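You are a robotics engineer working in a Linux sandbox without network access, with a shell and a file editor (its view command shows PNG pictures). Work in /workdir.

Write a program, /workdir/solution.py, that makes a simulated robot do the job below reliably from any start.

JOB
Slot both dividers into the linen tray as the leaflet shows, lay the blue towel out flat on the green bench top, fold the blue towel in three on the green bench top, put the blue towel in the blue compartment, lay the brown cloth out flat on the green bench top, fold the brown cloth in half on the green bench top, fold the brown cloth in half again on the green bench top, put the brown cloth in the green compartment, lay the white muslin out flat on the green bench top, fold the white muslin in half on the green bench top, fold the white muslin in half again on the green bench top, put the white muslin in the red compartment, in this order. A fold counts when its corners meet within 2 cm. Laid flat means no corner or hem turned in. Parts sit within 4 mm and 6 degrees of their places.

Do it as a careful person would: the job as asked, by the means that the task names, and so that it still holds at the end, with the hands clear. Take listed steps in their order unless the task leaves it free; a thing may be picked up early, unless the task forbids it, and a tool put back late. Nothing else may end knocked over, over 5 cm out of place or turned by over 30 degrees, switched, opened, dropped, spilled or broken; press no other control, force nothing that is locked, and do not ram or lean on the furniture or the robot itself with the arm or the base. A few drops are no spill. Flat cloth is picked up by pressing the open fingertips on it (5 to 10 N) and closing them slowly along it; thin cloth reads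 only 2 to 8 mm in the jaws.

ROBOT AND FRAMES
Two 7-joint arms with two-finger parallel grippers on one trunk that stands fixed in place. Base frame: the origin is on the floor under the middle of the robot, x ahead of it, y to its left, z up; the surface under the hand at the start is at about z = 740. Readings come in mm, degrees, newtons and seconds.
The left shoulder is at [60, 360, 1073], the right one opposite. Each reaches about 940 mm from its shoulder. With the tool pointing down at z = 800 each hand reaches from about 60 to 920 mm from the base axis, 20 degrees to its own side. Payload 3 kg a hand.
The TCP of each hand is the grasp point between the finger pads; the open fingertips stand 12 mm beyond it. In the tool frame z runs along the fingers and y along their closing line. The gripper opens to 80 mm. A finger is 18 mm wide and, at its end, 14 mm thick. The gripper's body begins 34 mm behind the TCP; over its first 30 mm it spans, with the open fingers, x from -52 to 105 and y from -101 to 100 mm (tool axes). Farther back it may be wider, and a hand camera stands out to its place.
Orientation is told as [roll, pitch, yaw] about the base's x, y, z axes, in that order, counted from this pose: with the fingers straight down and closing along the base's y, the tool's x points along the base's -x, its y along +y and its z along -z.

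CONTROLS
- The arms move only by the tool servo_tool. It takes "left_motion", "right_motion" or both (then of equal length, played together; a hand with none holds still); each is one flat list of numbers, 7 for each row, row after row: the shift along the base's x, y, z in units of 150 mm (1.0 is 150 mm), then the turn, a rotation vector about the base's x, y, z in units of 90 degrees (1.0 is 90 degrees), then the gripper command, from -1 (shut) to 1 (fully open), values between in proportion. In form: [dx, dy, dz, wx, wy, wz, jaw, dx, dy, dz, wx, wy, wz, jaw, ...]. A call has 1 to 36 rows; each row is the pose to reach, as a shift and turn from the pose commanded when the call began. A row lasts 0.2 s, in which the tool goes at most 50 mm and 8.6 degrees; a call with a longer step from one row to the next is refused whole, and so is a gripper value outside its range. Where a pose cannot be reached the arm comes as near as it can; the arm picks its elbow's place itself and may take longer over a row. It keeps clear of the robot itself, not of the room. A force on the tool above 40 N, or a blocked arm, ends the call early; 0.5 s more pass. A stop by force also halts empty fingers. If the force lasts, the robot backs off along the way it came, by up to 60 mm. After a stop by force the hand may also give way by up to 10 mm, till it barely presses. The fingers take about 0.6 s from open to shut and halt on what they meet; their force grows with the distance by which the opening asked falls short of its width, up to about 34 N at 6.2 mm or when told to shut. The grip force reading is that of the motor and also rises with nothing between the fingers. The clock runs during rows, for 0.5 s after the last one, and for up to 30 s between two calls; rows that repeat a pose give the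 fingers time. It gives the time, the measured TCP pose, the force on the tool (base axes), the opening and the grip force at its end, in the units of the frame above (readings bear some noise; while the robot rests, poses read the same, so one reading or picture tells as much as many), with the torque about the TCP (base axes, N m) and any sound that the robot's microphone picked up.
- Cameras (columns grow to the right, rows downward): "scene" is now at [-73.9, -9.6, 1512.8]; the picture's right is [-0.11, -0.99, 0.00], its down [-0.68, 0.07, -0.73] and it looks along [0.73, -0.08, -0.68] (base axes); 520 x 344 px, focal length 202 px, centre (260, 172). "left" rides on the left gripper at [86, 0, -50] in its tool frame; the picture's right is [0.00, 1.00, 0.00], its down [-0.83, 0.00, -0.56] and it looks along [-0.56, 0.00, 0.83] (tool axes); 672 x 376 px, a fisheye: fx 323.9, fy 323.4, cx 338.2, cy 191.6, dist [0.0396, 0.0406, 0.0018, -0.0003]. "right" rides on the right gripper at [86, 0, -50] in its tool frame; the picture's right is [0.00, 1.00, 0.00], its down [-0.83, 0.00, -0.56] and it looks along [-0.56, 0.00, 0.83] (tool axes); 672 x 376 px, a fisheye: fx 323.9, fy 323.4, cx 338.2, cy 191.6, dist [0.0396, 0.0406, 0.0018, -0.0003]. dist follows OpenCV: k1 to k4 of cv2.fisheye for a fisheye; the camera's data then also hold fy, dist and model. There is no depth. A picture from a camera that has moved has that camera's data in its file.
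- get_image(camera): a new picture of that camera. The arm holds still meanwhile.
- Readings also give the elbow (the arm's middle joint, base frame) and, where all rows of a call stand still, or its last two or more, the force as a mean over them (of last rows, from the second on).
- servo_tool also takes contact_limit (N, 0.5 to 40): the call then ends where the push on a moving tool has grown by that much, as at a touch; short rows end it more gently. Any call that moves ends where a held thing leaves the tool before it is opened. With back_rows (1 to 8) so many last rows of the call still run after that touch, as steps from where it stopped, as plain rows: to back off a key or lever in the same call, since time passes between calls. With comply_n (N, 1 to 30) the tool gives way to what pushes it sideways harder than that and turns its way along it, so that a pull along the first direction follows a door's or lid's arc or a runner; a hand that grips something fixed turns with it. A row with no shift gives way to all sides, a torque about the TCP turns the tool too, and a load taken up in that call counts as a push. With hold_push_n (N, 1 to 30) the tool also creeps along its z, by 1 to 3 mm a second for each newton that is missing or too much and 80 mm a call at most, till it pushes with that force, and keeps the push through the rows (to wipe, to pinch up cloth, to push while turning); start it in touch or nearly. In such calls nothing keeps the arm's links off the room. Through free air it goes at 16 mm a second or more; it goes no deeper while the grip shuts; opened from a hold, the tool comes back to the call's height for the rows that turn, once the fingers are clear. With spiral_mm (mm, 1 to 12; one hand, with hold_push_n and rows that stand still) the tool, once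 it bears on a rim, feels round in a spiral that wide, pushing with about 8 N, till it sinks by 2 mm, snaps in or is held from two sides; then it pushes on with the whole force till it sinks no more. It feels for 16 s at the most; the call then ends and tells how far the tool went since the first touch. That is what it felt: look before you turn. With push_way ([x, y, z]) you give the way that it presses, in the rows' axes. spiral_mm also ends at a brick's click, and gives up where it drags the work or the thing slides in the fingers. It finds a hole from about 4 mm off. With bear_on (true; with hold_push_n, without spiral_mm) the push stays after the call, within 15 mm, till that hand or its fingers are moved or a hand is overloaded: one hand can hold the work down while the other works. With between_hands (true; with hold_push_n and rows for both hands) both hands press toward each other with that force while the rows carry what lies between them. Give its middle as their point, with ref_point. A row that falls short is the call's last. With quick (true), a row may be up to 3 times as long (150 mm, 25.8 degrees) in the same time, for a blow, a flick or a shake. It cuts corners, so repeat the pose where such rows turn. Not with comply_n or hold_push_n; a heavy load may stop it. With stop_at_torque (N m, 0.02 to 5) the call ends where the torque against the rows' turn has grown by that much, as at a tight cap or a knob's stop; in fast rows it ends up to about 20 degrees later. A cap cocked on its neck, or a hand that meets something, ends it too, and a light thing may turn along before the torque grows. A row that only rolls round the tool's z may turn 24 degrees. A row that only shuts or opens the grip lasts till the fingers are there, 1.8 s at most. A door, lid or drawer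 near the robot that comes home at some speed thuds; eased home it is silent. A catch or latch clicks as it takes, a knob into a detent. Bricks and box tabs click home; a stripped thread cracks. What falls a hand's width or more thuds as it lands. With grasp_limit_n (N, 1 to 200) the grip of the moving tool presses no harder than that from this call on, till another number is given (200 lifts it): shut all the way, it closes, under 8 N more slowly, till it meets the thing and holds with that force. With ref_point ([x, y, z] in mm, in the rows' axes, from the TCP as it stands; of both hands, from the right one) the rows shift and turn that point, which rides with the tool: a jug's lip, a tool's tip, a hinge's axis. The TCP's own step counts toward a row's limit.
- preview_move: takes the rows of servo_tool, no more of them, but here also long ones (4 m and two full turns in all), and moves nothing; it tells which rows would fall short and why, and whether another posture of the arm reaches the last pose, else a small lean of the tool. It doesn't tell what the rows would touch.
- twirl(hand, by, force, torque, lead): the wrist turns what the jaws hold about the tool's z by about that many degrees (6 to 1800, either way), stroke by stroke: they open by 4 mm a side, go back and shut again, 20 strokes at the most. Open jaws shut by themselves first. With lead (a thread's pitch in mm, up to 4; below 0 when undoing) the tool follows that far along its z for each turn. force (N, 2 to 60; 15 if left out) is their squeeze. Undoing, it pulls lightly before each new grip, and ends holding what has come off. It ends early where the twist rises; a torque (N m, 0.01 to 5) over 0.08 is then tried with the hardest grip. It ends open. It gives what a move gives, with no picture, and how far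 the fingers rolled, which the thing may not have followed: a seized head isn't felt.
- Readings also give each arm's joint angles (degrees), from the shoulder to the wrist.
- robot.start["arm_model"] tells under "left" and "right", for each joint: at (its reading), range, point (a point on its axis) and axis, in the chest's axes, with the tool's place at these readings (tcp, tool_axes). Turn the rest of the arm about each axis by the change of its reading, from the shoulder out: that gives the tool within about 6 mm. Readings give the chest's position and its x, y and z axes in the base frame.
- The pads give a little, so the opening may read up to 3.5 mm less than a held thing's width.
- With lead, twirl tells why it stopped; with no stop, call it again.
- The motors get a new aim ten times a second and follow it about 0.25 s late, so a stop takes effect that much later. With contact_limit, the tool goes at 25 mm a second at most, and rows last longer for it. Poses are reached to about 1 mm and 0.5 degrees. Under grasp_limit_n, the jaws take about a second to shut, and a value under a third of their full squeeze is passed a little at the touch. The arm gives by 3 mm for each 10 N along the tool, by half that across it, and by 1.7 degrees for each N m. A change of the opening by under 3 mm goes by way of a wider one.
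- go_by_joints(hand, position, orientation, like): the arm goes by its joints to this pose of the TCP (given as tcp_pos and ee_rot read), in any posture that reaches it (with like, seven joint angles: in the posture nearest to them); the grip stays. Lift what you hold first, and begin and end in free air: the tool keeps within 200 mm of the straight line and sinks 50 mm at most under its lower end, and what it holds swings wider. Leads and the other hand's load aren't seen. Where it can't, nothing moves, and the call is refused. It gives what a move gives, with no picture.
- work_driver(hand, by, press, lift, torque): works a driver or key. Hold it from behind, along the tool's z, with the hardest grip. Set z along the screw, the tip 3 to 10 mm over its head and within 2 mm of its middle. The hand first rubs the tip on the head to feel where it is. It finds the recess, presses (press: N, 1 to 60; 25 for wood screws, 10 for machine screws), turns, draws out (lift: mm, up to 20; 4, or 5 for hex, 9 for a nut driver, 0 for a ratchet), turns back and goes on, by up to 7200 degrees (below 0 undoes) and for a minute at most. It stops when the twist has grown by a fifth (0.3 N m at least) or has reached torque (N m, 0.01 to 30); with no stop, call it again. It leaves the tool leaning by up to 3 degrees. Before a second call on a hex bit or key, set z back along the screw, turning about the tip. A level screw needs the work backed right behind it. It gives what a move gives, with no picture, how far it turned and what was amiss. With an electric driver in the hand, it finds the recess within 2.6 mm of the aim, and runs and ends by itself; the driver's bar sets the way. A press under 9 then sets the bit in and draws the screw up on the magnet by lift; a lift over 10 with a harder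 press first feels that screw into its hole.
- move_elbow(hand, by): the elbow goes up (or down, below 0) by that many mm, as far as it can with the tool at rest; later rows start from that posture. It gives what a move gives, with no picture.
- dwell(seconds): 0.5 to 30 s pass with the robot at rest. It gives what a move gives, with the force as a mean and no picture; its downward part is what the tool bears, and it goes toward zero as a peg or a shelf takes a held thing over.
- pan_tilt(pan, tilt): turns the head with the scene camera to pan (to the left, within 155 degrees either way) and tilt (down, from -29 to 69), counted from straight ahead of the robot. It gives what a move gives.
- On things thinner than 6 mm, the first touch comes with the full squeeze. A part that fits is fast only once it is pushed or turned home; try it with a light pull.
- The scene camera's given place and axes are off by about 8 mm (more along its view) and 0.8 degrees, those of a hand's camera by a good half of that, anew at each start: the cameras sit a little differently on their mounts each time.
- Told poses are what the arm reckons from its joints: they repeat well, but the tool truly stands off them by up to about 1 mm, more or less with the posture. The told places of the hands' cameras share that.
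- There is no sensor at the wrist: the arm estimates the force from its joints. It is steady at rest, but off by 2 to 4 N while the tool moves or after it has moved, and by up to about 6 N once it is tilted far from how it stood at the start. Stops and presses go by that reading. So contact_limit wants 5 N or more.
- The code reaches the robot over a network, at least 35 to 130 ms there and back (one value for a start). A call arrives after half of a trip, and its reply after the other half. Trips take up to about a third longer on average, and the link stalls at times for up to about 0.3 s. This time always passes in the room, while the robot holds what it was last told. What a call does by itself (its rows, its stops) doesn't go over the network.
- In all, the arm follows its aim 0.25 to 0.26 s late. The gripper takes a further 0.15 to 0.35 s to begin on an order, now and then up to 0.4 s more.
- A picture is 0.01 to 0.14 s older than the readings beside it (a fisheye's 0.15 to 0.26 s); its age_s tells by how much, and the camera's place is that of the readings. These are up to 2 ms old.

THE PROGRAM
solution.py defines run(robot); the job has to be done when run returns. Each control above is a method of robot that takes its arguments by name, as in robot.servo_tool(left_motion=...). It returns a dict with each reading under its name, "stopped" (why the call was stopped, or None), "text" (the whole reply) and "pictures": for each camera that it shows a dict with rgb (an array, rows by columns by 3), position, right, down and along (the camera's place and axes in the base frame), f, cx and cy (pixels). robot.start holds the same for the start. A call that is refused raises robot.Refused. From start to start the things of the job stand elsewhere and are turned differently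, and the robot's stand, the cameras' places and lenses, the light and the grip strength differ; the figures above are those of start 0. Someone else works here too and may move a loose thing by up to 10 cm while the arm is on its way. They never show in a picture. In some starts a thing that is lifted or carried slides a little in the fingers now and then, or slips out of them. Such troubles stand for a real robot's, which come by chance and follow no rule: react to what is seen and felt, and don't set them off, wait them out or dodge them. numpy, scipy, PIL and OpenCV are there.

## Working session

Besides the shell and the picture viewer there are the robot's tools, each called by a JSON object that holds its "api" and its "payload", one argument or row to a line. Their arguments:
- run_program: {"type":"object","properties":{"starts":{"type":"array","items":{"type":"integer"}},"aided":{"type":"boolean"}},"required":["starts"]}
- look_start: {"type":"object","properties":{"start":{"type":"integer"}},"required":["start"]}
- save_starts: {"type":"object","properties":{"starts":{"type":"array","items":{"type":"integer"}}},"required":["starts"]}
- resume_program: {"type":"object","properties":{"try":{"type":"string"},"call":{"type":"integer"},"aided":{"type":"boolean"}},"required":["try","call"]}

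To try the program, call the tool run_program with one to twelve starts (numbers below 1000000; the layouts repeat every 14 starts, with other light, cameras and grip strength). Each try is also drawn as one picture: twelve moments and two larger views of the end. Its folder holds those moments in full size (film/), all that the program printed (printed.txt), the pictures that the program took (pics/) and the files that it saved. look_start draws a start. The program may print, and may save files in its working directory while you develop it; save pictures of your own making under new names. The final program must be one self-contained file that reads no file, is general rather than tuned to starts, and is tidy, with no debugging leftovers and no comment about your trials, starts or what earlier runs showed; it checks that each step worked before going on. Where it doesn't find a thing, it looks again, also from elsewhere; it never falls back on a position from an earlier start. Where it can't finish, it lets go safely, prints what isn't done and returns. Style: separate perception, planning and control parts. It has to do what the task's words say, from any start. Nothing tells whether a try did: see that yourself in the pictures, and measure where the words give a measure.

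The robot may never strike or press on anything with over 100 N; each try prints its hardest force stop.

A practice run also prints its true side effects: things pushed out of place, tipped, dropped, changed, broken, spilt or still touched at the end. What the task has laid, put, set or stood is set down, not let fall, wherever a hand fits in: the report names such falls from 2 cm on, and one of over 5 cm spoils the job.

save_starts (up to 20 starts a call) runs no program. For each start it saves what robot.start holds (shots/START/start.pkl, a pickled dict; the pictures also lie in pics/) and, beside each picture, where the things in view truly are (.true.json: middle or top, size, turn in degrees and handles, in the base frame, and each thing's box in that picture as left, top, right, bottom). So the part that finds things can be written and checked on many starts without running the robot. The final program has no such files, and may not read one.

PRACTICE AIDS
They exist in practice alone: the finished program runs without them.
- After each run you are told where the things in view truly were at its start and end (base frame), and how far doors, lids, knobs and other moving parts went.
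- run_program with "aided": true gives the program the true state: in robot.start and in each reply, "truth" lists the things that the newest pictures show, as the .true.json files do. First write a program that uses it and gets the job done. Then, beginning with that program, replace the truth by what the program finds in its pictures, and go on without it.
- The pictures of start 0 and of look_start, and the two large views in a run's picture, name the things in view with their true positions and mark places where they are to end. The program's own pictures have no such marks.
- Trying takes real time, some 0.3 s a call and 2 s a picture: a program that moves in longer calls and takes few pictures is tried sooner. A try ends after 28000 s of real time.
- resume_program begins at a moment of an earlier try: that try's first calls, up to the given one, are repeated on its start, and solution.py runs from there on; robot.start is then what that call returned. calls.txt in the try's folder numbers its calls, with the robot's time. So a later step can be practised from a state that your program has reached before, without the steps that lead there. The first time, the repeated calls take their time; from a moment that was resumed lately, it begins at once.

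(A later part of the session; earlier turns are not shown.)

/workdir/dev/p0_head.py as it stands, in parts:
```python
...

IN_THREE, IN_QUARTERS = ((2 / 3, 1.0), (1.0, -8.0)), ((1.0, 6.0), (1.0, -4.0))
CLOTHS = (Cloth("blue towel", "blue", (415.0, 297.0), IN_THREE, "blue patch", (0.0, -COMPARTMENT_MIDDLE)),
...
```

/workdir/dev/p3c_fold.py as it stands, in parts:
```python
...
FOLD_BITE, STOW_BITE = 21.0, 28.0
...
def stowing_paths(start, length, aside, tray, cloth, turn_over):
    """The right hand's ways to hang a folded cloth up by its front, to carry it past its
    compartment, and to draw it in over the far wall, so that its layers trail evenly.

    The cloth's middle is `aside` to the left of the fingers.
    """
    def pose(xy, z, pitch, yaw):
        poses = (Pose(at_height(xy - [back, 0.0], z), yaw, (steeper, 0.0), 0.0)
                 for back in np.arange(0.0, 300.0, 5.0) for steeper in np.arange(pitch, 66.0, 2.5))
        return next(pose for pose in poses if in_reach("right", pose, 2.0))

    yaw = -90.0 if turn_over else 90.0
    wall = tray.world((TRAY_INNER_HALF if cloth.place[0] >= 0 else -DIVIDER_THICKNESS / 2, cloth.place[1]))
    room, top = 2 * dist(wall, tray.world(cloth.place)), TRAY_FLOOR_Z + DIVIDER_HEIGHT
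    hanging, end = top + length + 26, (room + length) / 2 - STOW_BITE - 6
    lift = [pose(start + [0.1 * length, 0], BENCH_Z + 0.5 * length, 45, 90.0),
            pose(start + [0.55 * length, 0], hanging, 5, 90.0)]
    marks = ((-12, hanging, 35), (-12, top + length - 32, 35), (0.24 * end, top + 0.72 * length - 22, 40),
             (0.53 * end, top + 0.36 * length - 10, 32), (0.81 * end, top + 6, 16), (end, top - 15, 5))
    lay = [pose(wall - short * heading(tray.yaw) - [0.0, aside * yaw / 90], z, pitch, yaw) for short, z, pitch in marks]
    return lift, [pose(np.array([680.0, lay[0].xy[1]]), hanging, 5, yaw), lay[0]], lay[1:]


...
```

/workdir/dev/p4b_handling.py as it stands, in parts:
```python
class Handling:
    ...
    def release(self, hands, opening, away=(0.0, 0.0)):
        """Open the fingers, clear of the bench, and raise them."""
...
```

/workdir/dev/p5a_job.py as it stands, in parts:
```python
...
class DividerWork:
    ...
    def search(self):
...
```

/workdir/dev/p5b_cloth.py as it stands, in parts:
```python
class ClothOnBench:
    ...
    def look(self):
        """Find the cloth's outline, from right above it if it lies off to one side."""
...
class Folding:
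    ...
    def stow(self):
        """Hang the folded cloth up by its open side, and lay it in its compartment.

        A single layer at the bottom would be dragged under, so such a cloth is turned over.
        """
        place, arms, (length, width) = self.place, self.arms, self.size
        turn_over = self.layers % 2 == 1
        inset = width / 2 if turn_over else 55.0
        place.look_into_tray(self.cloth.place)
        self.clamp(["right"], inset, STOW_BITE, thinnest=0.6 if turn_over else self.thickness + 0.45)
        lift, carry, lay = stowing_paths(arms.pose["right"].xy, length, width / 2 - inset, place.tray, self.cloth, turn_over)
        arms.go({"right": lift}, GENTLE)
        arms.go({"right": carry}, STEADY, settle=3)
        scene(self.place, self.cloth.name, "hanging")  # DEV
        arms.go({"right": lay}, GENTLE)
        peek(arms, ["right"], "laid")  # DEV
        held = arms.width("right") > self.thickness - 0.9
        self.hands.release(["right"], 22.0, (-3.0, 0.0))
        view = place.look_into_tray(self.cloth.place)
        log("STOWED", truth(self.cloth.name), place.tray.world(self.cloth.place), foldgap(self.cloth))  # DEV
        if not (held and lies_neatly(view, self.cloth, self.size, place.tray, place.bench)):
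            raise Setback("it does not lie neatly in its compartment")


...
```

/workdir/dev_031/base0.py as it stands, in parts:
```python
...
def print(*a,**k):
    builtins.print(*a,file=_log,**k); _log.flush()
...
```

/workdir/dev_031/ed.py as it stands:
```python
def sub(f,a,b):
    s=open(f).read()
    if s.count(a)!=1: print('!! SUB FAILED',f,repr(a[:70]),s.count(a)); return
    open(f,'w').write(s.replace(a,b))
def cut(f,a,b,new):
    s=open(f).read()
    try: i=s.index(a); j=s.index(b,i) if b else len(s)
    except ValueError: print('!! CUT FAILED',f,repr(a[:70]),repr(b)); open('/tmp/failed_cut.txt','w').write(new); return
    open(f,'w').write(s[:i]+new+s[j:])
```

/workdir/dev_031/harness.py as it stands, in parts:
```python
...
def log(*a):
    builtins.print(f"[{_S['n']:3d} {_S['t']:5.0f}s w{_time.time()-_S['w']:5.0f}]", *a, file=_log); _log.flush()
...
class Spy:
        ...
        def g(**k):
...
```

View /workdir/v/m.png

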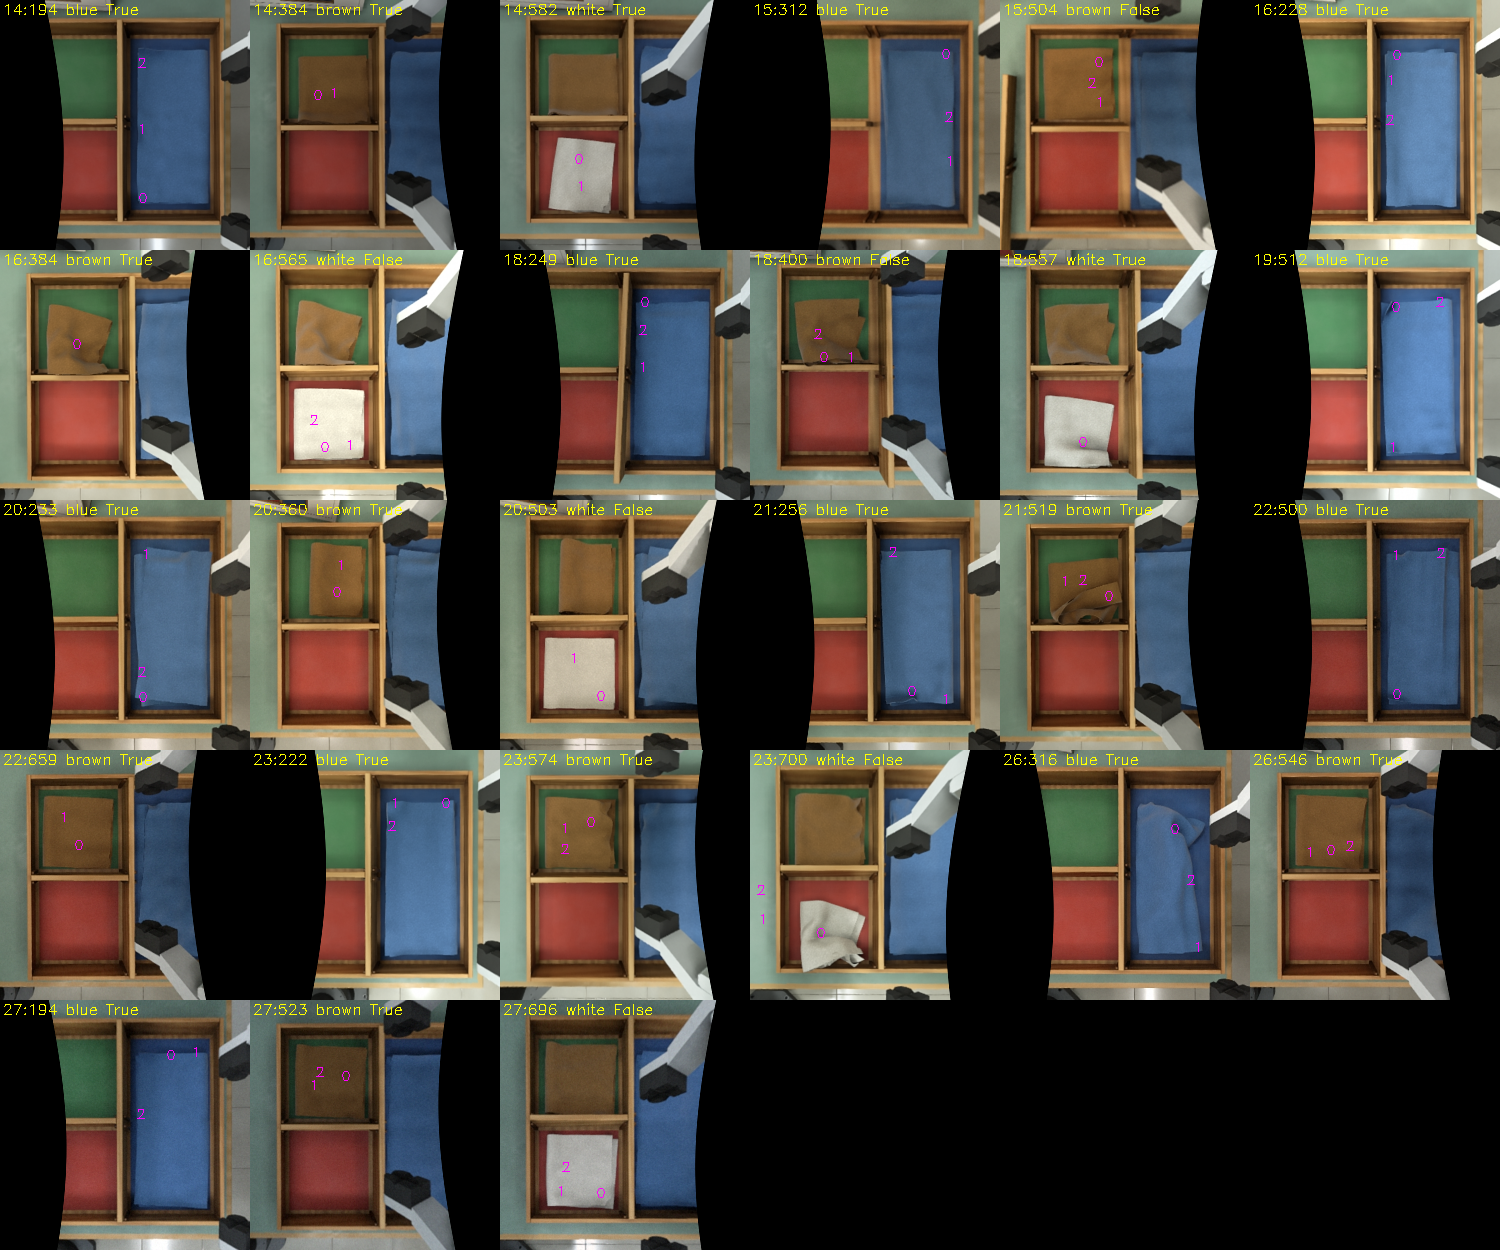

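```bash
cd /workdir; for s in 14 15 16 18 20 21 22 23 26 27; do grep -E "hanging|laid|STOWED|clamped|clamp \{" runs/033_start$s/log.txt | awk '/hanging/{print p2; print} /laid|STOWED/{print} {p2=p1; p1=$0}' | sed -E 's/\[ *([0-9]+) +([0-9]+)s w *[0-9]+\]/\1/; s/array//g; s/ +/ /g' | grep -E "laid|hanging|clamp" | cut -c1-120 | awk -v s=$s '{printf "%s%s", ($2=="clamp"? "\n" s " ":" | "), $0}' ; done | sed -E "s/\{'right'://g; s/\.[0-9]([],])/\1/g" | cut -c1-330
```

```text
14 184 clamp  (4, 20, ([514, -37, 750]), ([0, 1, 3]))} | 189 hanging ([[915, -614, 1100], [1012, -613, 853], [965, -726, 843], [905, -721, 1089]], 0.08, 1125.0) | 190 laid  (3, 20, ([ 645, -672, 773]), ([-0, -0, 1. ]))}
14 374 clamp  (3, 21, ([515, -49, 750]), ([-0, 1, 6]))} | 378 hanging ([[916, -533, 940], [924, -518, 924], [944, -550, 972], [928, -547, 959]], 0.12, 973.0) | 379 laid  (3, 21, ([ 817, -503, 773]), ([ 0, 0. , -0]))}
14 572 clamp  (3, 20, ([514, -49. , 751. ]), ([ 1, 1, 11. ]))} | 576 hanging ([[737, -525, 953], [749, -548, 963], [755, -552, 974], [770, -541, 965]], 0.11, 974.0) | 577 laid  (3, 21, ([ 633, -504, 773]), ([-0, 0, 2. ]))}
15 302 clamp  (3, 26, ([515. , 5. , 751]), ([2, 1, 7]))} | 307 hanging ([[977, -615, 840], [965, -612, 1130], [927, -506, 1098], [1023, -519, 847]], 0.07, 1138.0) | 308 laid  (3, 26, ([ 649, -563, 774]), ([1, 0, 1]))}
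15 494 clamp  (3, 26, ([515. , -14, 750]), ([1, 1, 6. ]))} | 498 hanging ([[928, -441, 957], [948, -442, 967], [914, -429, 945], [943, -436, 953]], 0.12, 968.0) | 499 laid  (3, 26, ([ 820, -395, 773]), ([2, 1. , 3]))}
16 218 clamp  (3, 29, ([514, -34, 751]), ([ 0, 1, 11]))} | 223 hanging ([[959, -699, 840], [941, -710, 1122], [913, -606, 1108], [1030, -636, 861]], 0.09, 1136.0) | 224 laid  (3, 30, ([ 648, -668, 774. ]), ([1, 0, 2]))}
16 374 clamp  (3, 30, ([515, -47, 750]), ([1. , 1, 5]))} | 378 hanging ([[934, -550, 967], [941, -544, 974], [919, -537, 952], [934, -551, 964]], 0.12, 975.0) | 379 laid  (3, 30, ([ 819. , -497, 773]), ([-0, 0, 0]))}
16 555 clamp  (3, 30, ([514, -49, 752]), ([1. , 2, 7. ]))} | 559 hanging ([[748, -542, 955], [766, -546, 972], [739, -535, 947], [737, -538, 947]], 0.12, 972.0) | 560 laid  (3, 30, ([ 635, -498, 773]), ([ 0, -0, 2]))}
18 239 clamp  (3, 27, ([514, -35. , 750]), ([-2, -1, 7]))} | 244 hanging ([[983, -708, 848], [910, -718, 1096], [911, -607, 1098], [1014, -619, 860]], 0.09, 1127.0) | 245 laid  (3, 27, ([ 659, -664, 772]), ([-1, -0, 0]))}
18 390 clamp  (3, 26, ([514, -49, 751]), ([-2, -2. , 11]))} | 394 hanging ([[960, -547, 960], [956, -545, 965], [927, -530, 937], [944, -546, 955]], 0.13, 967.0) | 395 laid  (3, 26, ([ 830, -496. , 774. ]), ([-1, 0, 3]))}
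18 547 clamp  (2, 26, ([514, -47, 751]), ([-2, -1, 1]))} | 551 hanging ([[768, -548, 970], [758, -546, 959], [745, -536, 951], [771, -541, 976]], 0.12, 976.0) | 552 laid  (3, 27, ([ 647, -496, 773]), ([-0, -0, 1]))}
20 223 clamp  (3, 35, ([514, -37, 751]), ([-1. , -1, 6]))} | 228 hanging ([[947, -767, 843], [903, -782, 1117], [891, -659, 1099], [966, -655, 850]], 0, 1128.0) | 229 laid  (3, 34, ([ 645, -717, 773]), ([ 2. , -0, -0]))}
20 350 clamp  (3, 34, ([514, -47, 751]), ([ 0. , -1, 0]))} | 354 hanging ([[949, -592, 973], [940, -602, 967], [932, -599, 960], [909, -571, 937]], 0.11, 973.0) | 355 laid  (3, 35, ([ 816, -549, 773]), ([2. , 0, 0. ]))}
20 493 clamp  (3, 35, ([514, -52, 752]), ([-0, -1, 1]))} | 497 hanging ([[763, -600, 979], [758, -595, 961], [756, -603, 968], [755, -601, 970]], 0.12, 979.0) | 498 laid  (3, 34, ([ 632, -549, 772]), ([ 0, 0, -0]))}
21 246 clamp  (3, 38, ([515, -34, 751]), ([1, 1, 7]))} | 251 hanging ([[971, -710, 842], [938, -703, 1121], [939, -607, 1126], [1012, -603, 855]], 0.08, 1129.0) | 252 laid  (3, 37, ([ 655, -671, 774. ]), ([-0, 1, -0]))}
21 509 clamp  (2, 38, ([515, -49, 751]), ([1, 2, 3]))} | 513 hanging ([[922, -531, 940], [921, -536, 945], [935, -556, 959], [956, -550, 958]], 0.13, 970.0) | 514 laid  (2, 37, ([ 826, -503, 772]), ([ 1, 2, -0]))}
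22 490 clamp  (3, 34, ([514, -37, 751]), ([ 0, -0, 4]))} | 495 hanging ([[920, -604, 1105], [984, -626, 852], [973, -714, 849], [933, -706, 1124]], 0, 1136.0) | 496 laid  (3, 34, ([ 646. , -664, 773]), ([-1, 0. , 1]))}
22 649 clamp  (3, 34, ([513, -51. , 752]), ([1, 0, 9]))} | 653 hanging ([[905, -503, 943], [929, -542, 956], [936, -540, 970], [937, -540, 969]], 0.12, 971.0) | 654 laid  (3, 34, ([ 815, -496. , 773]), ([-1, 0, 1. ]))}
23 212 clamp  (3, 25, ([514, -4, 749]), ([0, 0, 8]))} | 217 hanging ([[961, -609, 841], [920, -629, 1109], [916, -516, 1105], [1029, -512, 855]], 0.08, 1127.0) | 218 laid  (3, 26, ([ 645, -564, 773]), ([-0, 0, -0]))}
23 564 clamp  (3, 26, ([515, -14, 752]), ([1. , 0, 4]))} | 568 hanging ([[928, -437, 965], [930, -445, 952], [923, -440, 959], [929, -393, 934]], 0.13, 973.0) | 569 laid  (3, 25, ([ 815, -397. , 772]), ([0, 0, 1]))}
23 690 clamp  (3, 25, ([513, -13, 751]), ([-0, 0, 2]))} | 694 hanging ([[752, -438, 971], [758, -436, 973], [742, -441, 953], [751, -446, 967]], 0.11, 973.0) | 695 laid  (3, 26, ([ 631, -396, 773]), ([-0, -0, 1]))}
26 306 clamp  (4, 20, ([514. , -35, 750. ]), ([ 1, -0, 7. ]))} | 311 hanging ([[950, -762, 847], [923, -771, 1135], [888, -670, 1091], [997, -663, 856]], 0.08, 1138.0) | 312 laid  (3, 20, ([ 646, -717, 773]), ([ 1. , -1, -0]))}
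26 536 clamp  (3, 21, ([514, -47, 750]), ([ 2, -0, 5]))} | 540 hanging ([[932, -602, 963], [914, -563, 936], [938, -594, 978], [932, -599, 968]], 0.12, 978.0) | 541 laid  (3, 20, ([ 815, -548, 773]), ([ 1, -1, 1]))}
27 184 clamp  (3, 38, ([515. , -35, 750. ]), ([ 1, -0, 6]))} | 189 hanging ([[987, -720, 848], [913, -726, 1114], [910, -602, 1106], [961, -620, 854]], 0.09, 1132.0) | 190 laid  (3, 38, ([ 648, -669, 773]), ([-0, 0, 1]))}
27 513 clamp  (3, 39, ([516, -49, 753]), ([1, 1. , 1]))} | 517 hanging ([[944, -545, 981], [916, -508, 937], [937, -550, 964], [946, -550, 978]], 0.13, 981.0) | 518 laid  (2, 39, ([ 818, -500, 773]), ([-0, 0, -0]))}
27 686 clamp  (3, 39, ([514, -47, 749]), ([-0, 2. , 0]))} | 690 hanging ([[764, -552, 967], [769, -540, 958], [731, -528, 949], [758, -552, 968]], 0.11, 970.0) | 691 laid  (3, 39, ([ 635, -500, 772]), ([-0, -0, -0]))}
```

```bash
cd /workdir; cat > /tmp/a.py <<'EOF'
import glob,re,ast,numpy as np
for d in sorted(glob.glob('/workdir/runs/03[0-3]_start*')):
    try: L=[l for l in open(d+'/log.txt') if not l.startswith('   .')]
    except: continue
    for i,l in enumerate(L):
        if 'ACT stroke' in l:
            a=[x for x in L[:i] if 'LOOK' in x][-1]; b=[x for x in L[i:] if 'LOOK' in x]
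            if not b: continue
            f=lambda x: np.array(ast.literal_eval(re.search(r'\((\[\[.*\]\])',x).group(1)))
            p=np.array([float(v) for v in re.search(r'stroke \[(.*)\]',l).group(1).split()])
            A,B=f(a),f(b[0]); k=np.argmin(np.linalg.norm(A[:,:2]-p,axis=1))
            print(d[-11:],l[1:4],a.split('LOOK')[1][:6],'corner',p,A[k],'->',B[k], re.search(r'gaps (\[.*?\])',a).group(1),re.search(r'gaps (\[.*?\])',b[0]).group(1))
EOF
python3 /tmp/a.py; cat dev/t_fold.py; ls runs/033_start16/; head -c 1200 runs/033_start16/truth.txt | tail -c 900; tail -1 runs/033_start16/truth.txt
```

```text
/030_start1 248  blue  corner [606.  185.5] [632 160 759] -> [609 180 756] [21.7  6.5  3.5  6.6] [8.2 6.7 3.9 6.1]
030_start10 290  brown corner [855.   52.8] [813  22 741] -> [812  20 741] [ 7.2  7.4  5.2 26.7] [ 6.4  7.   5.2 26.1]
030_start10 298  brown corner [854.9  53. ] [812  20 741] -> [812  20 741] [ 6.4  7.   5.2 26.1] [ 7.2  7.6  5.4 26.4]
/031_start2 139  blue  corner [616.1 137.9] [628 131 760] -> [620 140 753] [15.6  5.4  4.6  6. ] [7.7 5.  4.7 6.1]
/031_start2 338  brown corner [ 572.4 -205.8] [ 578 -198  741] -> [ 577 -202  741] [ 5.9 16.3  6.2  4.6] [ 7.1 11.7  8.4  4.7]
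/031_start6 299  brown corner [569.2  66.7] [594  48 759] -> [575  65 758] [21.7  9.  13.5  3.4] [ 9.9  7.6 13.4  1.8]
/032_start1 212  blue  corner [ 929.9 -222.2] [ 905 -221  742] -> [ 915 -228  755] [ 8.4  5.2 20.9  5.7] [8.6 2.8 6.3 6.9]
032_start11 154  blue  corner [ 905.2 -272.5] [ 894 -270  747] -> [ 902 -273  743] [ 9.7  0.8 16.6 11.8] [10.2  1.6 10.4 10.8]
032_start12 495  white corner [ 563.3 -198.7] [ 579 -197  756] -> [ 570 -199  751] [ 5.2 14.1  2.   1.5] [5.3 8.2 1.4 1.4]
033_start15 402  brown corner [ 837.  -137.3] [ 822 -127  744] -> [ 831 -136  741] [ 6.6  5.1 18.2  5.1] [7.3 3.9 9.  5.4]
033_start19 417  blue  corner [ 540.1 -217.4] [ 571 -199  758] -> [ 558 -208  763] [ 9.6 21.8  8.8 10.6] [ 9.7 16.1  7.8 10.9]
033_start20 399  white corner [836.2  66.7] [820  51 760] -> [833  60 755] [10.8  5.2  4.8 15.6] [10.3  6.5  5.6  5.2]
033_start27 394  brown corner [ 832.  -201.1] [ 811 -178  756] -> [ 830 -196  755] [ 8.1 13.5 18.7  5.2] [ 8.9 13.5  6.4  2.5]
import re,sys,glob,json,numpy as np
np.set_printoptions(precision=0,suppress=True,linewidth=220)
def truths(d):
    out={}
    for l in open(d+'/truth.txt'):
        n,c,j=l.split(' ',2); out[int(n)]=json.loads(j)
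    return out
NAME={'blue':'blue towel','brown':'brown cloth','white':'white muslin'}
for run in sys.argv[1:]:
  for d in sorted(glob.glob(f'runs/{run}_start*'),key=lambda s:int(s.split('start')[-1])):
    T=truths(d); col=None; pre=None; k=0
    for l in open(d+'/log.txt'):
        if l.startswith('   .'): continue
        m=re.match(r'\[ *(\d+) +(\d+)s w *\d+\] (\w+) (.*)',l)
        if not m: continue
        n,tag,rest=int(m[1]),m[3],m[4]
        if tag=='LOOK': col=rest.split()[0]; lastlook=n
        def K(n): return np.array(T[max(i for i in T if i<=n)][NAME[col]]['own_corners'])
        if tag=='FLAT': k=0
        if tag=='clamp': w=[float(x) for x in re.findall(r"': \(([\d.]+)",rest)]; before=K(lastlook)
        if tag=='clamped': cl=K(n)
        if tag=='back': bk=rest.split(' ([[')[0]; mid=K(n)
        if tag=='FOLDED' and col!='blue':
            k+=1; A=K(n)
            if k==1:
                front=np.argsort(before[:,0])[:2]; back=np.argsort(before[:,0])[2:]
                front=front[np.argsort(-before[front,1])]; back=back[np.argsort(-before[back,1])]
                e=[A[f]-A[b] for f,b in zip(front,back)]
                print(d[5:],col,'F1 w',w,'L',e[0],'R',e[1],'backmoved',A[back[0]]-mid[back[0]],A[back[1]]-mid[back[1]],'wid %.0f %.0f'%(np.linalg.norm(A[front[0]]-A[front[1]]),np.linalg.norm(A[back[0]]-A[back[1]])),'clampx',cl[front,0], rest.split(' [')[1][:-1])
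            else:
                front=np.argsort(before[:,0])[:2]; back=np.argsort(before[:,0])[2:]
                print(d[5:],col,'   F2 w',w,'moved',*[A[f]-A[back].mean(axis=0) for f in front],'still',*[A[b]-A[back].mean(axis=0) for b in back],'max %.0f'%max(np.linalg.norm(a-b) for a in A for b in A))
cal.pkl
calls.txt
film
film.png
log.txt
pics
printed.txt
solution.py
truth.txt
foot_top_z": [740.0, 782.0]}, "blue towel": {"name": "blue towel", "centre": [672.0, -175.0, 756.0], "corners": [[741.0, -86.0, 741.0], [558.0, -167.0, 749.0], [598.0, -294.0, 748.0], [769.0, -284.0, 741.0]], "top_z": 794.0, "own_corners": [[741.0, -86.0, 741.0], [646.0, -120.0, 741.0], [622.0, -197.0, 794.0], [769.0, -284.0, 741.0]], "lies_open": 0.28}, "brown cloth": {"name": "brown cloth", "centre": [796.0, 91.0, 755.0], "corners": [[880.0, 170.0, 742.0], [744.0, 173.0, 766.0], [734.0, -15.0, 747.0], [893.0, -3.0, 742.0]], "top_z": 788.0, "own_corners": [[876.0, 143.0, 741.0], [755.0, 180.0, 768.0], [690.0, 69.0, 741.0], [893.0, -3.0, 742.0]], "lies_open": 0.38}, "white muslin": {"name": "white muslin", "centre": [714.0, 287.0, 755.0], "corners": [[781.0, 360.0, 741.0], [572.0, 301.0, 741.0], [651.0, 181.0, 755.0], [772.0, 172.0, 741.0]], "top_z": 788.0, "own_corners": [[792.0, 309.0,721 right {"long divider": {"name": "long divider", "centre": [762.0, -577.0, 767.0], "size": [22.0, 354.0, 42.0], "yaw": -90.0, "tilt": 0, "foot_top_z": [746.0, 788.0]}, "short divider": {"name": "short divider", "centre": [761.0, -485.0, 767.0], "size": [10.0, 171.0, 42.0], "yaw": 0.0, "tilt": 0, "foot_top_z": [746.0, 788.0]}, "blue towel": {"name": "blue towel", "centre": [752.0, -669.0, 750.0], "corners": [[898.0, -598.0, 747.0], [606.0, -602.0, 763.0], [603.0, -736.0, 757.0], [900.0, -739.0, 748.0]], "top_z":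 764.0, "own_corners": [[908.0, -714.0, 752.0], [616.0, -721.0, 761.0], [606.0, -602.0, 763.0], [899.0, -605.0, 764.0]], "lies_open": 0.35}, "brown cloth": {"name": "brown cloth", "centre": [820.0, -478.0, 759.0], "corners": [[767.0, -424.0, 777.0], [771.0, -535.0, 781.0], [865.0, -552.0, 751.0], [897.0, -429.0, 748.0]], "top_z": 794.0, "own_corners": [[771.0, -535.0, 781.0], [769.0, -529.0, 786.0], [767.0, -526.0, 779.0], [769.0, -529.0, 783.0]], "lies_open": 0.19}, "white muslin": {"name": "white muslin", "centre": [728.0, -71.0, 750.0], "corners": [[686.0, 62.0, 748.0], [618.0, -97.0, 750.0], [763.0, -195.0, 746.0], [817.0, -155.0, 750.0]], "top_z": 774.0, "own_corners": [[721.0, -176.0, 741.0], [673.0, -16.0, 759.0], [618.0, -97.0, 750.0], [811.0, -149.0, 740.0]], "lies_open": 0.38}}
```

```bash
cd /workdir; cat > dev/t_f1.py <<'EOF'
import re,sys,glob,json,ast,numpy as np
np.set_printoptions(precision=0,suppress=True,linewidth=220)
for run in sys.argv[1:]:
  for d in sorted(glob.glob(f'runs/{run}_start*'),key=lambda s:int(s.split('start')[-1])):
    k=0
    for l in open(d+'/log.txt'):
        if l.startswith('   .'): continue
        m=re.match(r'\[ *(\d+) +(\d+)s w *\d+\] (\w+) (.*)',l)
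        if not m: continue
        n,tag,rest=int(m[1]),m[3],m[4]
        K=lambda: np.array(ast.literal_eval(re.search(r'\((\[\[.*\]\])',rest).group(1)))
        if tag=='LOOK': col=rest.split()[0]; look=K(); gaps=re.search(r'gaps (\[.*?\])',rest).group(1); sides=re.search(r'yaw \S+ (\[.*?\])',rest).group(1); wav=re.search(r'wavy (\d+)',rest).group(1)
        if tag=='FLAT': k=0
        if tag=='clamped': B=look.copy(); g,sd,wv=gaps,sides,wav
        if tag=='back':
            mid=K(); s=re.search(r'\] (\[\[.*?\]\]) \(',rest); seen=np.array(ast.literal_eval(s.group(1))) if s else None
        if tag=='FOLDED':
            k+=1
            if k==1:
                o=np.argsort(B[:,0]); f,b=o[:2],o[2:]; f=f[np.argsort(-B[f,1])]; b=b[np.argsort(-B[b,1])]
                L=405 if col=='blue' else 270
                e=[look[i]-look[j]+([135,0,0] if col=='blue' else [0,0,0]) for i,j in zip(f,b)]
                print(d[-2:],n,col[:2],'len',np.array([np.linalg.norm(B[i,:2]-B[j,:2])-L for i,j in zip(f,b)]),'zf',B[f,2]-741,'zb',B[b,2]-741,'gaps',np.array([float(x) for x in g[1:-1].split()])[[0,1,3,2]],'wv',wv,'seen-true',None if seen is None else (seen-mid[b,:2]).ravel(),'err',e[0],e[1],'zb',look[b,2]-741,'**' if max(map(np.linalg.norm,e))>18 else '')
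EOF
python3 dev/t_f1.py 033 032
```

```text
14 133 bl len [ 8. -2.] zf [0 8] zb [0 0] gaps [5. 7. 2. 6.] wv 5 seen-true [-2.  1. -0.  0.] err [-3  5 12] [-6  2  4] zb [0 0] 
14 315 br len [-1. -1.] zf [11  0] zb [2 0] gaps [ 3. 10.  7.  8.] wv 6 seen-true [ 5.  6.  4. -3.] err [4 2 0] [ 2 -2  5] zb [2 2] 
14 513 wh len [-1. -8.] zf [8 3] zb [11  1] gaps [ 6.  7.  7. 10.] wv 7 seen-true [ 4.  6. 18. -3.] err [1 4 0] [19 -5  7] zb [10  1] **
15 251 bl len [ 7. 10.] zf [0 8] zb [0 0] gaps [9. 5. 4. 6.] wv 8 seen-true [-3.  1.  3.  1.] err [-7  6  3] [4 5 2] zb [0 0] 
15 436 br len [ 0. -7.] zf [0 0] zb [2 0] gaps [4. 4. 4. 8.] wv 4 seen-true [-2. -2.  8.  3.] err [-16 -10   8] [ 5 -3 11] zb [2 0] **
16 165 bl len [3. 2.] zf [0 0] zb [0 0] gaps [2. 6. 5. 8.] wv 4 seen-true [-4.  2.  0.  2.] err [-3  4  2] [ 2  6 14] zb [0 0] 
16 315 br len [-11.  -5.] zf [0 0] zb [0 0] gaps [6. 4. 9. 4.] wv 6 seen-true [15. -9. -1.  1.] err [-3 -7 23] [-5 -9  1] zb [0 0] **
16 496 wh len [ -2. -13.] zf [0 9] zb [10  8] gaps [10.  8. 11.  9.] wv 6 seen-true [4. 8. 4. 4.] err [-3 12 -1] [-1 -2  8] zb [10  2] 
17 140 bl len [5. 7.] zf [1 0] zb [0 0] gaps [4. 5. 4. 2.] wv 7 seen-true [-0. -1. 10.  2.] err [-7  3  4] [10  2  8] zb [0 0] 
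17 514 bl len [  9. -23.] zf [4 1] zb [ 0 14] gaps [5. 7. 6. 6.] wv 6 seen-true [ 5. -3. 18.  2.] err [  1 -12   2] [-12 -12 -10] zb [ 0 14] **
18 187 bl len [-5.  5.] zf [18  0] zb [0 0] gaps [11.  7.  3.  6.] wv 8 seen-true [-3. -1. -2. -1.] err [-7  0  2] [-10  -1   8] zb [0 0] 
18 330 br len [  6. -15.] zf [0 9] zb [0 0] gaps [ 8. 12.  3.  9.] wv 5 seen-true [-1. -2.  7.  6.] err [-7 -2  1] [-3  3  5] zb [0 0] 
18 488 wh len [4. 1.] zf [3 0] zb [0 0] gaps [8. 3. 4. 2.] wv 4 seen-true [-2. -0. -2.  0.] err [-7 -1 13] [-2 -4  3] zb [0 0] 
19 451 bl len [  1. -20.] zf [ 5 23] zb [0 1] gaps [11. 16. 10.  7.] wv 9 seen-true [-1. -0. -3. -1.] err [-5 -7  4] [-29   7   1] zb [0 1] **
20 172 bl len [ 8. -3.] zf [0 8] zb [0 2] gaps [ 6. 10.  4.  2.] wv 7 seen-true [ 4. -2. -2. -2.] err [-2  0  2] [-1 -1  5] zb [0 2] 
20 299 br len [2. 2.] zf [1 0] zb [2 0] gaps [8. 3. 2. 4.] wv 2 seen-true [-0. -0. -1. -1.] err [ 0 -5  1] [ 1 -2  1] zb [0 0] 
20 433 wh len [-4.  4.] zf [0 0] zb [14  0] gaps [9. 7. 4. 4.] wv 4 seen-true [ 8.  6. -1. -2.] err [-1  4  5] [-1  6 12] zb [8 0] 
20 597 wh len [  4. -15.] zf [ 1 11] zb [6 0] gaps [ 5. 12.  4.  3.] wv 6 seen-true [ 4.  2. -0. -2.] err [-12  -5  -1] [-28 -15   1] zb [3 0] **
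20 696 wh len [ -7. -21.] zf [0 0] zb [ 0 11] gaps [11.  8. 10. 10.] wv 6 seen-true [ 2.  5. 21. -8.] err [-2  5 21] [  2 -11   6] zb [ 0 10] **
21 194 bl len [ 1. -0.] zf [0 8] zb [3 0] gaps [6. 6. 9. 4.] wv 7 seen-true [ 5. -2. -1.  2.] err [0 0 0] [-4 -1  2] zb [3 0] 
21 449 br len [  2. -15.] zf [8 5] zb [0 3] gaps [ 4.  4.  6. 12.] wv 9 seen-true [-2.  3. 23.  4.] err [1 4 4] [19  1  9] zb [0 3] **
21 657 wh len [ 5. -3.] zf [0 2] zb [0 3] gaps [7. 6. 3. 4.] wv 4 seen-true [ 0. -0.  1.  0.] err [-2 -8 22] [-2 -3  0] zb [0 0] **
22 142 bl len [ 1. -7.] zf [0 2] zb [ 9 15] gaps [5. 7. 5. 3.] wv 5 seen-true [ 2.  4. 23.  4.] err [-37   8   5] [-17   6  -1] zb [10 15] **
22 231 bl len [  0. -29.] zf [0 0] zb [ 5 10] gaps [ 9. 11.  7.  7.] wv 7 seen-true [-2. -0. 22.  1.] err [-10   7  -3] [7 6 7] zb [ 5 10] 
22 429 bl len [1. 2.] zf [2 0] zb [16  1] gaps [ 7.  4. 11. 13.] wv 13 seen-true [-2.  7. 13.  1.] err [-14  11  -6] [-18   1  11] zb [16  0] **
22 588 br len [ 2. -8.] zf [2 0] zb [ 0 20] gaps [ 4.  7.  2. 12.] wv 5 seen-true [-2.  2. 10. -4.] err [-6 -1  1] [1 3 6] zb [0 0] 
23 160 bl len [-2.  7.] zf [2 0] zb [0 0] gaps [6. 7. 9. 5.] wv 5 seen-true [10.  2. -0.  2.] err [11  3  3] [-3  4  2] zb [0 0] 
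23 358 br len [ -1. -10.] zf [2 0] zb [ 4 11] gaps [ 2.  2.  3. 14.] wv 11 seen-true [-0.  2. 15. -6.] err [-8  6 -1] [15 -7  5] zb [2 9] 
23 514 br len [  4. -44.] zf [0 0] zb [ 1 17] gaps [ 4. 18. 11.  9.] wv 12 seen-true [ 3.  2. 18.  0.] err [ 5 -1  7] [-7 -2  5] zb [ 0 15] 
23 639 wh len [-6. -4.] zf [0 0] zb [11  0] gaps [ 6.  6. 14.  3.] wv 6 seen-true [14.  4.  0.  0.] err [9 4 6] [-2 -6 10] zb [10  0] 
26 255 bl len [ 2. 10.] zf [1 4] zb [1 0] gaps [7. 4. 4. 5.] wv 6 seen-true [-0. -4.  2.  3.] err [1 0 8] [5 2 1] zb [1 0] 
26 477 br len [ 0. -1.] zf [0 0] zb [0 7] gaps [4. 3. 4. 5.] wv 3 seen-true [-1.  3.  0.  1.] err [7 1 3] [-4  0 10] zb [0 3] 
27 133 bl len [4. 9.] zf [5 1] zb [1 0] gaps [6. 6. 1. 6.] wv 5 seen-true [0. 0. 0. 2.] err [-8  5  5] [-6  4  3] zb [0 0] 
27 453 br len [  1. -10.] zf [ 0 15] zb [0 8] gaps [4. 3. 7. 5.] wv 4 seen-true [3. 3. 4. 1.] err [ 4 -3 11] [ 0 -3  0] zb [0 1] 
27 634 wh len [ 3. -8.] zf [0 5] zb [ 0 11] gaps [6. 7. 3. 9.] wv 3 seen-true [ 4.  2. 12. -7.] err [-1 -1 18] [ 12 -10  -1] zb [ 1 10] **
t1 257 bl len [-1.  4.] zf [1 0] zb [24  0] gaps [7. 8. 9. 4.] wv 4 seen-true [20.  6.  2.  2.] err [ 21   3 -14] [-2 -3 12] zb [26  0] **
t1 437 br len [3. 3.] zf [4 2] zb [0 0] gaps [4. 2. 5. 6.] wv 2 seen-true [ 0.  2. -1.  0.] err [-1  0  4] [ 1 -2  1] zb [0 0] 
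t1 566 wh len [-5.  0.] zf [0 0] zb [0 0] gaps [4. 7. 5. 4.] wv 4 seen-true [3. 1. 3. 0.] err [ 6  0 13] [1 2 0] zb [0 0] 
t6 203 bl len [9. 6.] zf [0 2] zb [0 6] gaps [4. 6. 4. 1.] wv 4 seen-true [-0. -3. -3.  1.] err [-4  1  3] [-6 -2 -5] zb [0 6] 
t6 414 br len [-5.  4.] zf [13  6] zb [0 0] gaps [8. 4. 8. 5.] wv 4 seen-true [ 6. -2.  1. -1.] err [ 8 -2  0] [14 -4  0] zb [0 0] 
10 155 bl len [1. 0.] zf [6 9] zb [3 0] gaps [ 5. 12.  4.  3.] wv 8 seen-true [-6.  1.  0.  3.] err [-12   5   2] [-6  7  2] zb [4 0] 
10 327 br len [ 3. -1.] zf [0 2] zb [0 0] gaps [8. 6. 2. 4.] wv 4 seen-true [-2. -0. -1.  1.] err [-4 -5 10] [-4 -1  0] zb [0 0] 
10 488 wh len [3. 1.] zf [0 7] zb [0 0] gaps [6. 5. 3. 6.] wv 5 seen-true [ 0. -2. -1. -1.] err [10 -5  0] [-2 -3  1] zb [0 0] 
11 197 bl len [3. 5.] zf [2 0] zb [3 1] gaps [12. 11.  5.  1.] wv 7 seen-true [-2. -1.  7.  3.] err [-8  5  4] [-9 10 14] zb [3 2] **
11 352 br len [ 2. -5.] zf [1 2] zb [0 0] gaps [2. 4. 6. 5.] wv 3 seen-true [ 2. -2.  2. -1.] err [-7 -5  1] [ 4 -6  0] zb [0 0] 
11 534 wh len [ 6. -3.] zf [0 2] zb [0 0] gaps [6. 8. 6. 5.] wv 5 seen-true [-1.  1. -3. -1.] err [ 4 -2  1] [-4 -6  3] zb [0 0] 
12 205 bl len [-3.  4.] zf [0 0] zb [5 5] gaps [2. 9. 2. 3.] wv 7 seen-true [-48.   1.  22.  12.] err [-35  18  -1] [ 7 25  9] zb [5 6] **
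12 370 br len [-12.   0.] zf [0 0] zb [1 0] gaps [5. 4. 4. 8.] wv 6 seen-true [ 6. -4. -4. -2.] err [ -9 -11  12] [ -1 -12   6] zb [1 2] **
12 530 wh len [5. 0.] zf [ 3 10] zb [0 0] gaps [5. 4. 1. 3.] wv 2 seen-true [-1. -3.  1.  2.] err [ 4 -1  0] [ 2 -1  0] zb [0 0] 
```

```bash
cd /workdir; cat > /tmp/x.py <<'EOF'
from ed import *
sub('p0_head.py','((2 / 3, 1.0), (1.0, -8.0)), ((1.0, 6.0), (1.0, -4.0))','((2 / 3, -4.0), (1.0, -2.0)), ((1.0, 6.0), (1.0, -1.0))')
sub('p3c_fold.py','(room + length) / 2 - STOW_BITE - 6','(room + length) / 2 - STOW_BITE - 13')
sub('p5b_cloth.py','self.hands.release(["right"], 22.0, (-3.0, 0.0))','self.hands.release(["right"], 60.0, (-3.0, 0.0))')
EOF
cd dev; PYTHONPATH=. python3 /tmp/x.py; cd ..; for s in 15 18; do echo == $s; awk '/survey/{f=1} f' runs/033_start$s/log.txt | awk '/DIVIDER FAILED/{print; exit} 1' | sed -E 's/ +/ /g; s/array//g; s/w *[0-9]+\]/]/' | cut -c1-190 | grep -v "quick" ; done
```

```text
== 15
[ 19 17s ] survey Frame(origin=([ 756.4, -476.1]), yaw=np.float64(0.027207585636765685)) Frame(origin=([540.2, 493. ]), yaw=np.float64(0.008601601680319341)) 0.16452843374946693 [([ 1.3, 1.6
[ 22 24s ] rough Frame(origin=([ 773., -246.]), yaw=np.float64(-4.0))
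[ 24 27s ] tray Frame(origin=([ 756.5, -475.5]), yaw=np.float64(0.057980083951235044)) {'centre': [756.0, -475.0, 760.0], 'yaw': -90.0, 'tilt': 0}
[ 26 29s ] fine Frame(origin=([ 749.1, -245. ]), yaw=np.float64(-2.544208543545596)) {'centre': [767.0, -244.0, 761.0], 'yaw': -93.0, 'tilt': 0}
 . 28 34.5 4 {'contact_limit': 15} r[ 721.7 -243.6 772.4][ -0. -0. 177.] F[ 0. -0. 1.] w41.9 g0 
 . 29 36.2 1 r[ 721.7 -243.5 772.4][ -0. -0. 178.] F[ 1. -1. 1.] w9.7 g26 
 . 30 38.8 9 r[ 725.8 -475.5 836.5][ 0. -3. 180.] F[1. 1. 1.] w9.7 g26 
 . 31 46.4 35 {'contact_limit': 14} r[ 731.3 -475.2 798.2][ 0. -0. -180.] F[2. 0. 0.] w9.7 g26 
[ 31 46s ] entered [-0.2 0.4 0.2]
 . 32 47.7 3 {'contact_limit': 8} r[ 731.4 -476.2 791.7][ 0. -0. -180.] F[ 2. -0. 1.] w9.7 g26 STOP stopped in row 2 (right hand): the force on the tool changed by as much as was asked; the 
[ 32 48s ] sunk [ 2.9 -0.6 12.7]
 . 33 50.3 9 r[ 748.9 -243.9 800.4][ 0. 0. 178.] F[ 1. -1. -0.] w9.7 g26 
 . 34 52.3 3 {'contact_limit': 18} r[ 749.7 -245.3 772.3][ 0. 0. 177.] F[-2. 0. 11.] w9.7 g26 
[ 34 52s ] SETBACK the long divider did not find its slots
 . 35 53.3 2 l[ 568.9 540.5 1132. ][-0. 16. -0.] F[-0. 1. 2.] w79.9 g0 r[ 749.1 -245.1 770.1][ 0. 0. 177.] F[ 1. -1. 1.] w39.8 g0 
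 . 36 54.6 3 r[ 748.9 -246. 890.3][ 0. 0. 177.] F[ 1. -1. 1.] w39.8 g0 
[ 39 59s ] tray Frame(origin=([ 756.6, -476. ]), yaw=np.float64(0.08512847160485192)) {'centre': [756.0, -475.0, 760.0], 'yaw': -90.0, 'tilt': 0}
[ 41 62s ] rough Frame(origin=([ 801.5, -249. ]), yaw=np.float64(-4.0))
[ 43 64s ] tray Frame(origin=([ 756.8, -475.8]), yaw=np.float64(0.023070545081852616)) {'centre': [756.0, -475.0, 760.0], 'yaw': -90.0, 'tilt': 0}
[ 45 66s ] fine Frame(origin=([ 796.3, -249.4]), yaw=np.float64(-2.8207066817382387)) {'centre': [795.0, -248.0, 761.0], 'yaw': -93.0, 'tilt': 0}
 . 47 72.3 4 {'contact_limit': 15} r[ 768.4 -248.3 772.8][ -0. 0. 177.] F[1. 1. 2.] w41.8 g0 
 . 48 74.0 1 r[ 768.4 -248.4 772.9][ -0. 0. 177.] F[1. 1. 2.] w9.7 g26 
 . 49 76.6 9 r[ 726.3 -476. 836.3][ 0. -3. 180.] F[0. 1. 0.] w9.7 g26 
 . 50 84.2 35 {'contact_limit': 14} r[ 731. -475.5 798.5][ 0. -0. -180.] F[ 2. -0. 3.] w9.7 g26 
[ 50 84s ] entered [-0.8 0.4 0.5]
 . 51 85.3 3 {'contact_limit': 8} r[ 730.8 -475.3 798.5][ 0. -0. -180.] F[2. 1. 1.] w9.7 g26 STOP stopped in row 2 (right hand): the force on the tool changed by as much as was asked; the co
[ 51 85s ] sunk [ 2. 0.6 19.5]
 . 52 87.9 9 r[ 749.1 -244.7 800.5][ -0. 0. 178.] F[ 1. 1. -0.] w9.7 g26 
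 . 53 89.8 3 {'contact_limit': 18} r[ 750.6 -245.4 772.6][ 0. 0. 177.] F[-0. -1. 9.] w9.7 g26 
[ 53 90s ] SETBACK the long divider did not find its slots
 . 54 91.3 2 l[ 569.3 540. 1134.8][-0. 16. -0.] F[-2. 0. -0.] w79.9 g0 r[ 749.6 -246.1 769.9][ 0. 0. 177.] F[1. 1. 0.] w39.8 g0 
 . 55 92.7 3 r[ 748.8 -245.6 890.6][ 0. 0. 177.] F[1. 1. 1.] w39.8 g0 
[ 58 97s ] tray Frame(origin=([ 763.3, -476.3]), yaw=np.float64(0.03525201923616181)) {'centre': [763.0, -475.0, 760.0], 'yaw': -90.0, 'tilt': 0}
[ 60 100s ] rough Frame(origin=([ 776. , -248.6]), yaw=np.float64(-2.0))
[ 62 102s ] tray Frame(origin=([ 763.3, -476.6]), yaw=np.float64(-0.07442362550727935)) {'centre': [763.0, -475.0, 760.0], 'yaw': -90.0, 'tilt': 0}
[ 64 104s ] fine None {'centre': [778.0, -247.0, 761.0], 'yaw': -93.0, 'tilt': 0}
[ 64 104s ] DIVIDER FAILED the long divider is no longer where it was
== 18
[ 19 16s ] survey Frame(origin=([ 756.2, -573.8]), yaw=np.float64(-0.005911449625740427)) Frame(origin=([540.1, 392.8]), yaw=np.float64(0.011811034479793212)) 0.14109894429630068 [([ 3.7, -0
[ 22 22s ] rough Frame(origin=([ 783.6, -345.8]), yaw=np.float64(-6.0))
[ 24 25s ] tray Frame(origin=([ 756.3, -573.4]), yaw=np.float64(0.016292259074896124)) {'centre': [756.0, -575.0, 760.0], 'yaw': -90.0, 'tilt': 0}
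[ 26 27s ] fine Frame(origin=([ 781.6, -343.7]), yaw=np.float64(-5.645241052933114)) {'centre': [781.0, -344.0, 761.0], 'yaw': -96.0, 'tilt': 0}
 . 28 32.5 4 {'contact_limit': 15} r[ 753.8 -340.8 773.5][ 0. 0. 174.] F[-1. 0. 1.] w42.0 g0 
 . 29 34.4 1 r[ 754.1 -340.5 773.5][ -0. 0. 174.] F[-1. -0. 2.] w9.7 g27 
 . 30 37.5 9 r[ 725.2 -573.6 835.3][ 0. -3. 180.] F[-3. 0. -2.] w9.7 g28 
 . 31 44.9 34 {'contact_limit': 14} r[ 731.5 -573.1 799.1][ -0. -0. -180.] F[ 0. -1. 2.] w9.9 g27 
[ 31 45s ] entered [0.2 0.3 1.1]
 . 32 46.0 3 {'contact_limit': 8} r[ 731.1 -573.1 799.1][ -0. -0. -180.] F[-1. -1. 0.] w9.9 g27 STOP stopped in row 1 (right hand): the force on the tool changed by as much as was asked; the
[ 32 46s ] sunk [ 2.8 0.3 20.1]
 . 33 48.3 9 r[ 782.1 -341.6 801.6][ 0. 0. 174.] F[-2. 0. -1.] w9.7 g27 
 . 34 50.3 3 {'contact_limit': 18} r[ 782.3 -345. 773.1][ 0. 0. 174.] F[-4. -1. 14.] w9.9 g27 
[ 34 50s ] SETBACK the long divider did not find its slots
 . 35 52.5 2 l[ 568.2 540.1 1131.3][-0. 16. -0.] F[0. 0. 1.] w80.0 g0 r[ 781.4 -345.8 769.3][ -0. -0. 174.] F[-2. 0. -1.] w39.9 g0 
 . 36 53.7 3 r[ 781.2 -346.2 889.4][ -0. -0. 174.] F[-1. -1. -0.] w39.9 g0 
[ 39 58s ] tray Frame(origin=([ 764.9, -573.5]), yaw=np.float64(0.002747646264714142)) {'centre': [764.0, -575.0, 760.0], 'yaw': -90.0, 'tilt': 0}
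[ 41 61s ] rough Frame(origin=([ 812. , -349.5]), yaw=np.float64(-6.0))
[ 43 63s ] tray Frame(origin=([ 764.7, -573.3]), yaw=np.float64(-0.04380837332364813)) {'centre': [764.0, -575.0, 760.0], 'yaw': -90.0, 'tilt': 0}
[ 45 65s ] fine Frame(origin=([ 810.6, -346. ]), yaw=np.float64(-5.570744288704851)) {'centre': [810.0, -348.0, 761.0], 'yaw': -96.0, 'tilt': 0}
 . 47 70.8 4 {'contact_limit': 15} r[ 782.3 -342.4 772.2][ 0. 0. 174.] F[-1. -0. 0.] w41.8 g0 
 . 48 72.1 1 r[ 782.4 -342.4 772.4][ 0. 0. 174.] F[-1. -0. -0.] w9.7 g27 
 . 49 74.5 9 r[ 733.3 -574.6 836.3][ 0. -3. 180.] F[ 0. -0. -1.] w9.7 g27 
 . 50 82.1 35 {'contact_limit': 14} r[ 740.5 -572.9 798.7][ -0. -0. -180.] F[-1. 0. 1.] w9.9 g27 
[ 50 82s ] entered [0.8 0.4 0.7]
 . 51 83.2 3 {'contact_limit': 8} r[ 740.6 -572.6 798.3][ -0. -0. -180.] F[-1. 1. 0.] w9.9 g26 STOP stopped in row 2 (right hand): the force on the tool changed by as much as was asked; the 
[ 51 83s ] sunk [ 3.9 0.7 19.3]
 . 52 85.2 9 r[ 768.5 -412.9 845.9][ 0. 0. 176.] F[-1. 2. -0.] w0.0 g19 STOP stopped in row 8 (right hand): the held thing left the tool; the commanded pose is now the measured one
[ 52 85s ] SETBACK stopped in row 8 (right hand): the held thing left the tool; the commanded pose is now the measured one
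 . 53 86.7 2 l[ 567.7 541. 1134.1][ 0. 16. -0.] F[ 0. -0. -2.] w80.0 g0 r[ 768.2 -418. 849. ][ 0. 0. 176.] F[-1. 0. -2.] w39.9 g0 
 . 54 87.5 1 r[ 768.1 -418.7 889.9][ 0. 0. 176.] F[-0. 1. -0.] w39.9 g0 
[ 57 92s ] tray Frame(origin=([ 773.6, -573.5]), yaw=np.float64(-0.0632222384726627)) {'centre': [773.0, -575.0, 760.0], 'yaw': -90.0, 'tilt': 0}
[ 59 95s ] rough Frame(origin=([ 548. , -313.5]), yaw=np.float64(-90.0))
[ 61 97s ] tray Frame(origin=([ 774. , -572.5]), yaw=np.float64(-0.12934941041054307)) {'centre': [773.0, -575.0, 760.0], 'yaw': -90.0, 'tilt': 0}
[ 63 99s ] fine None {'centre': [765.0, -573.0, 784.0], 'yaw': -90.0, 'tilt': 6}
[ 63 99s ] DIVIDER FAILED the long divider is no longer where it was
```

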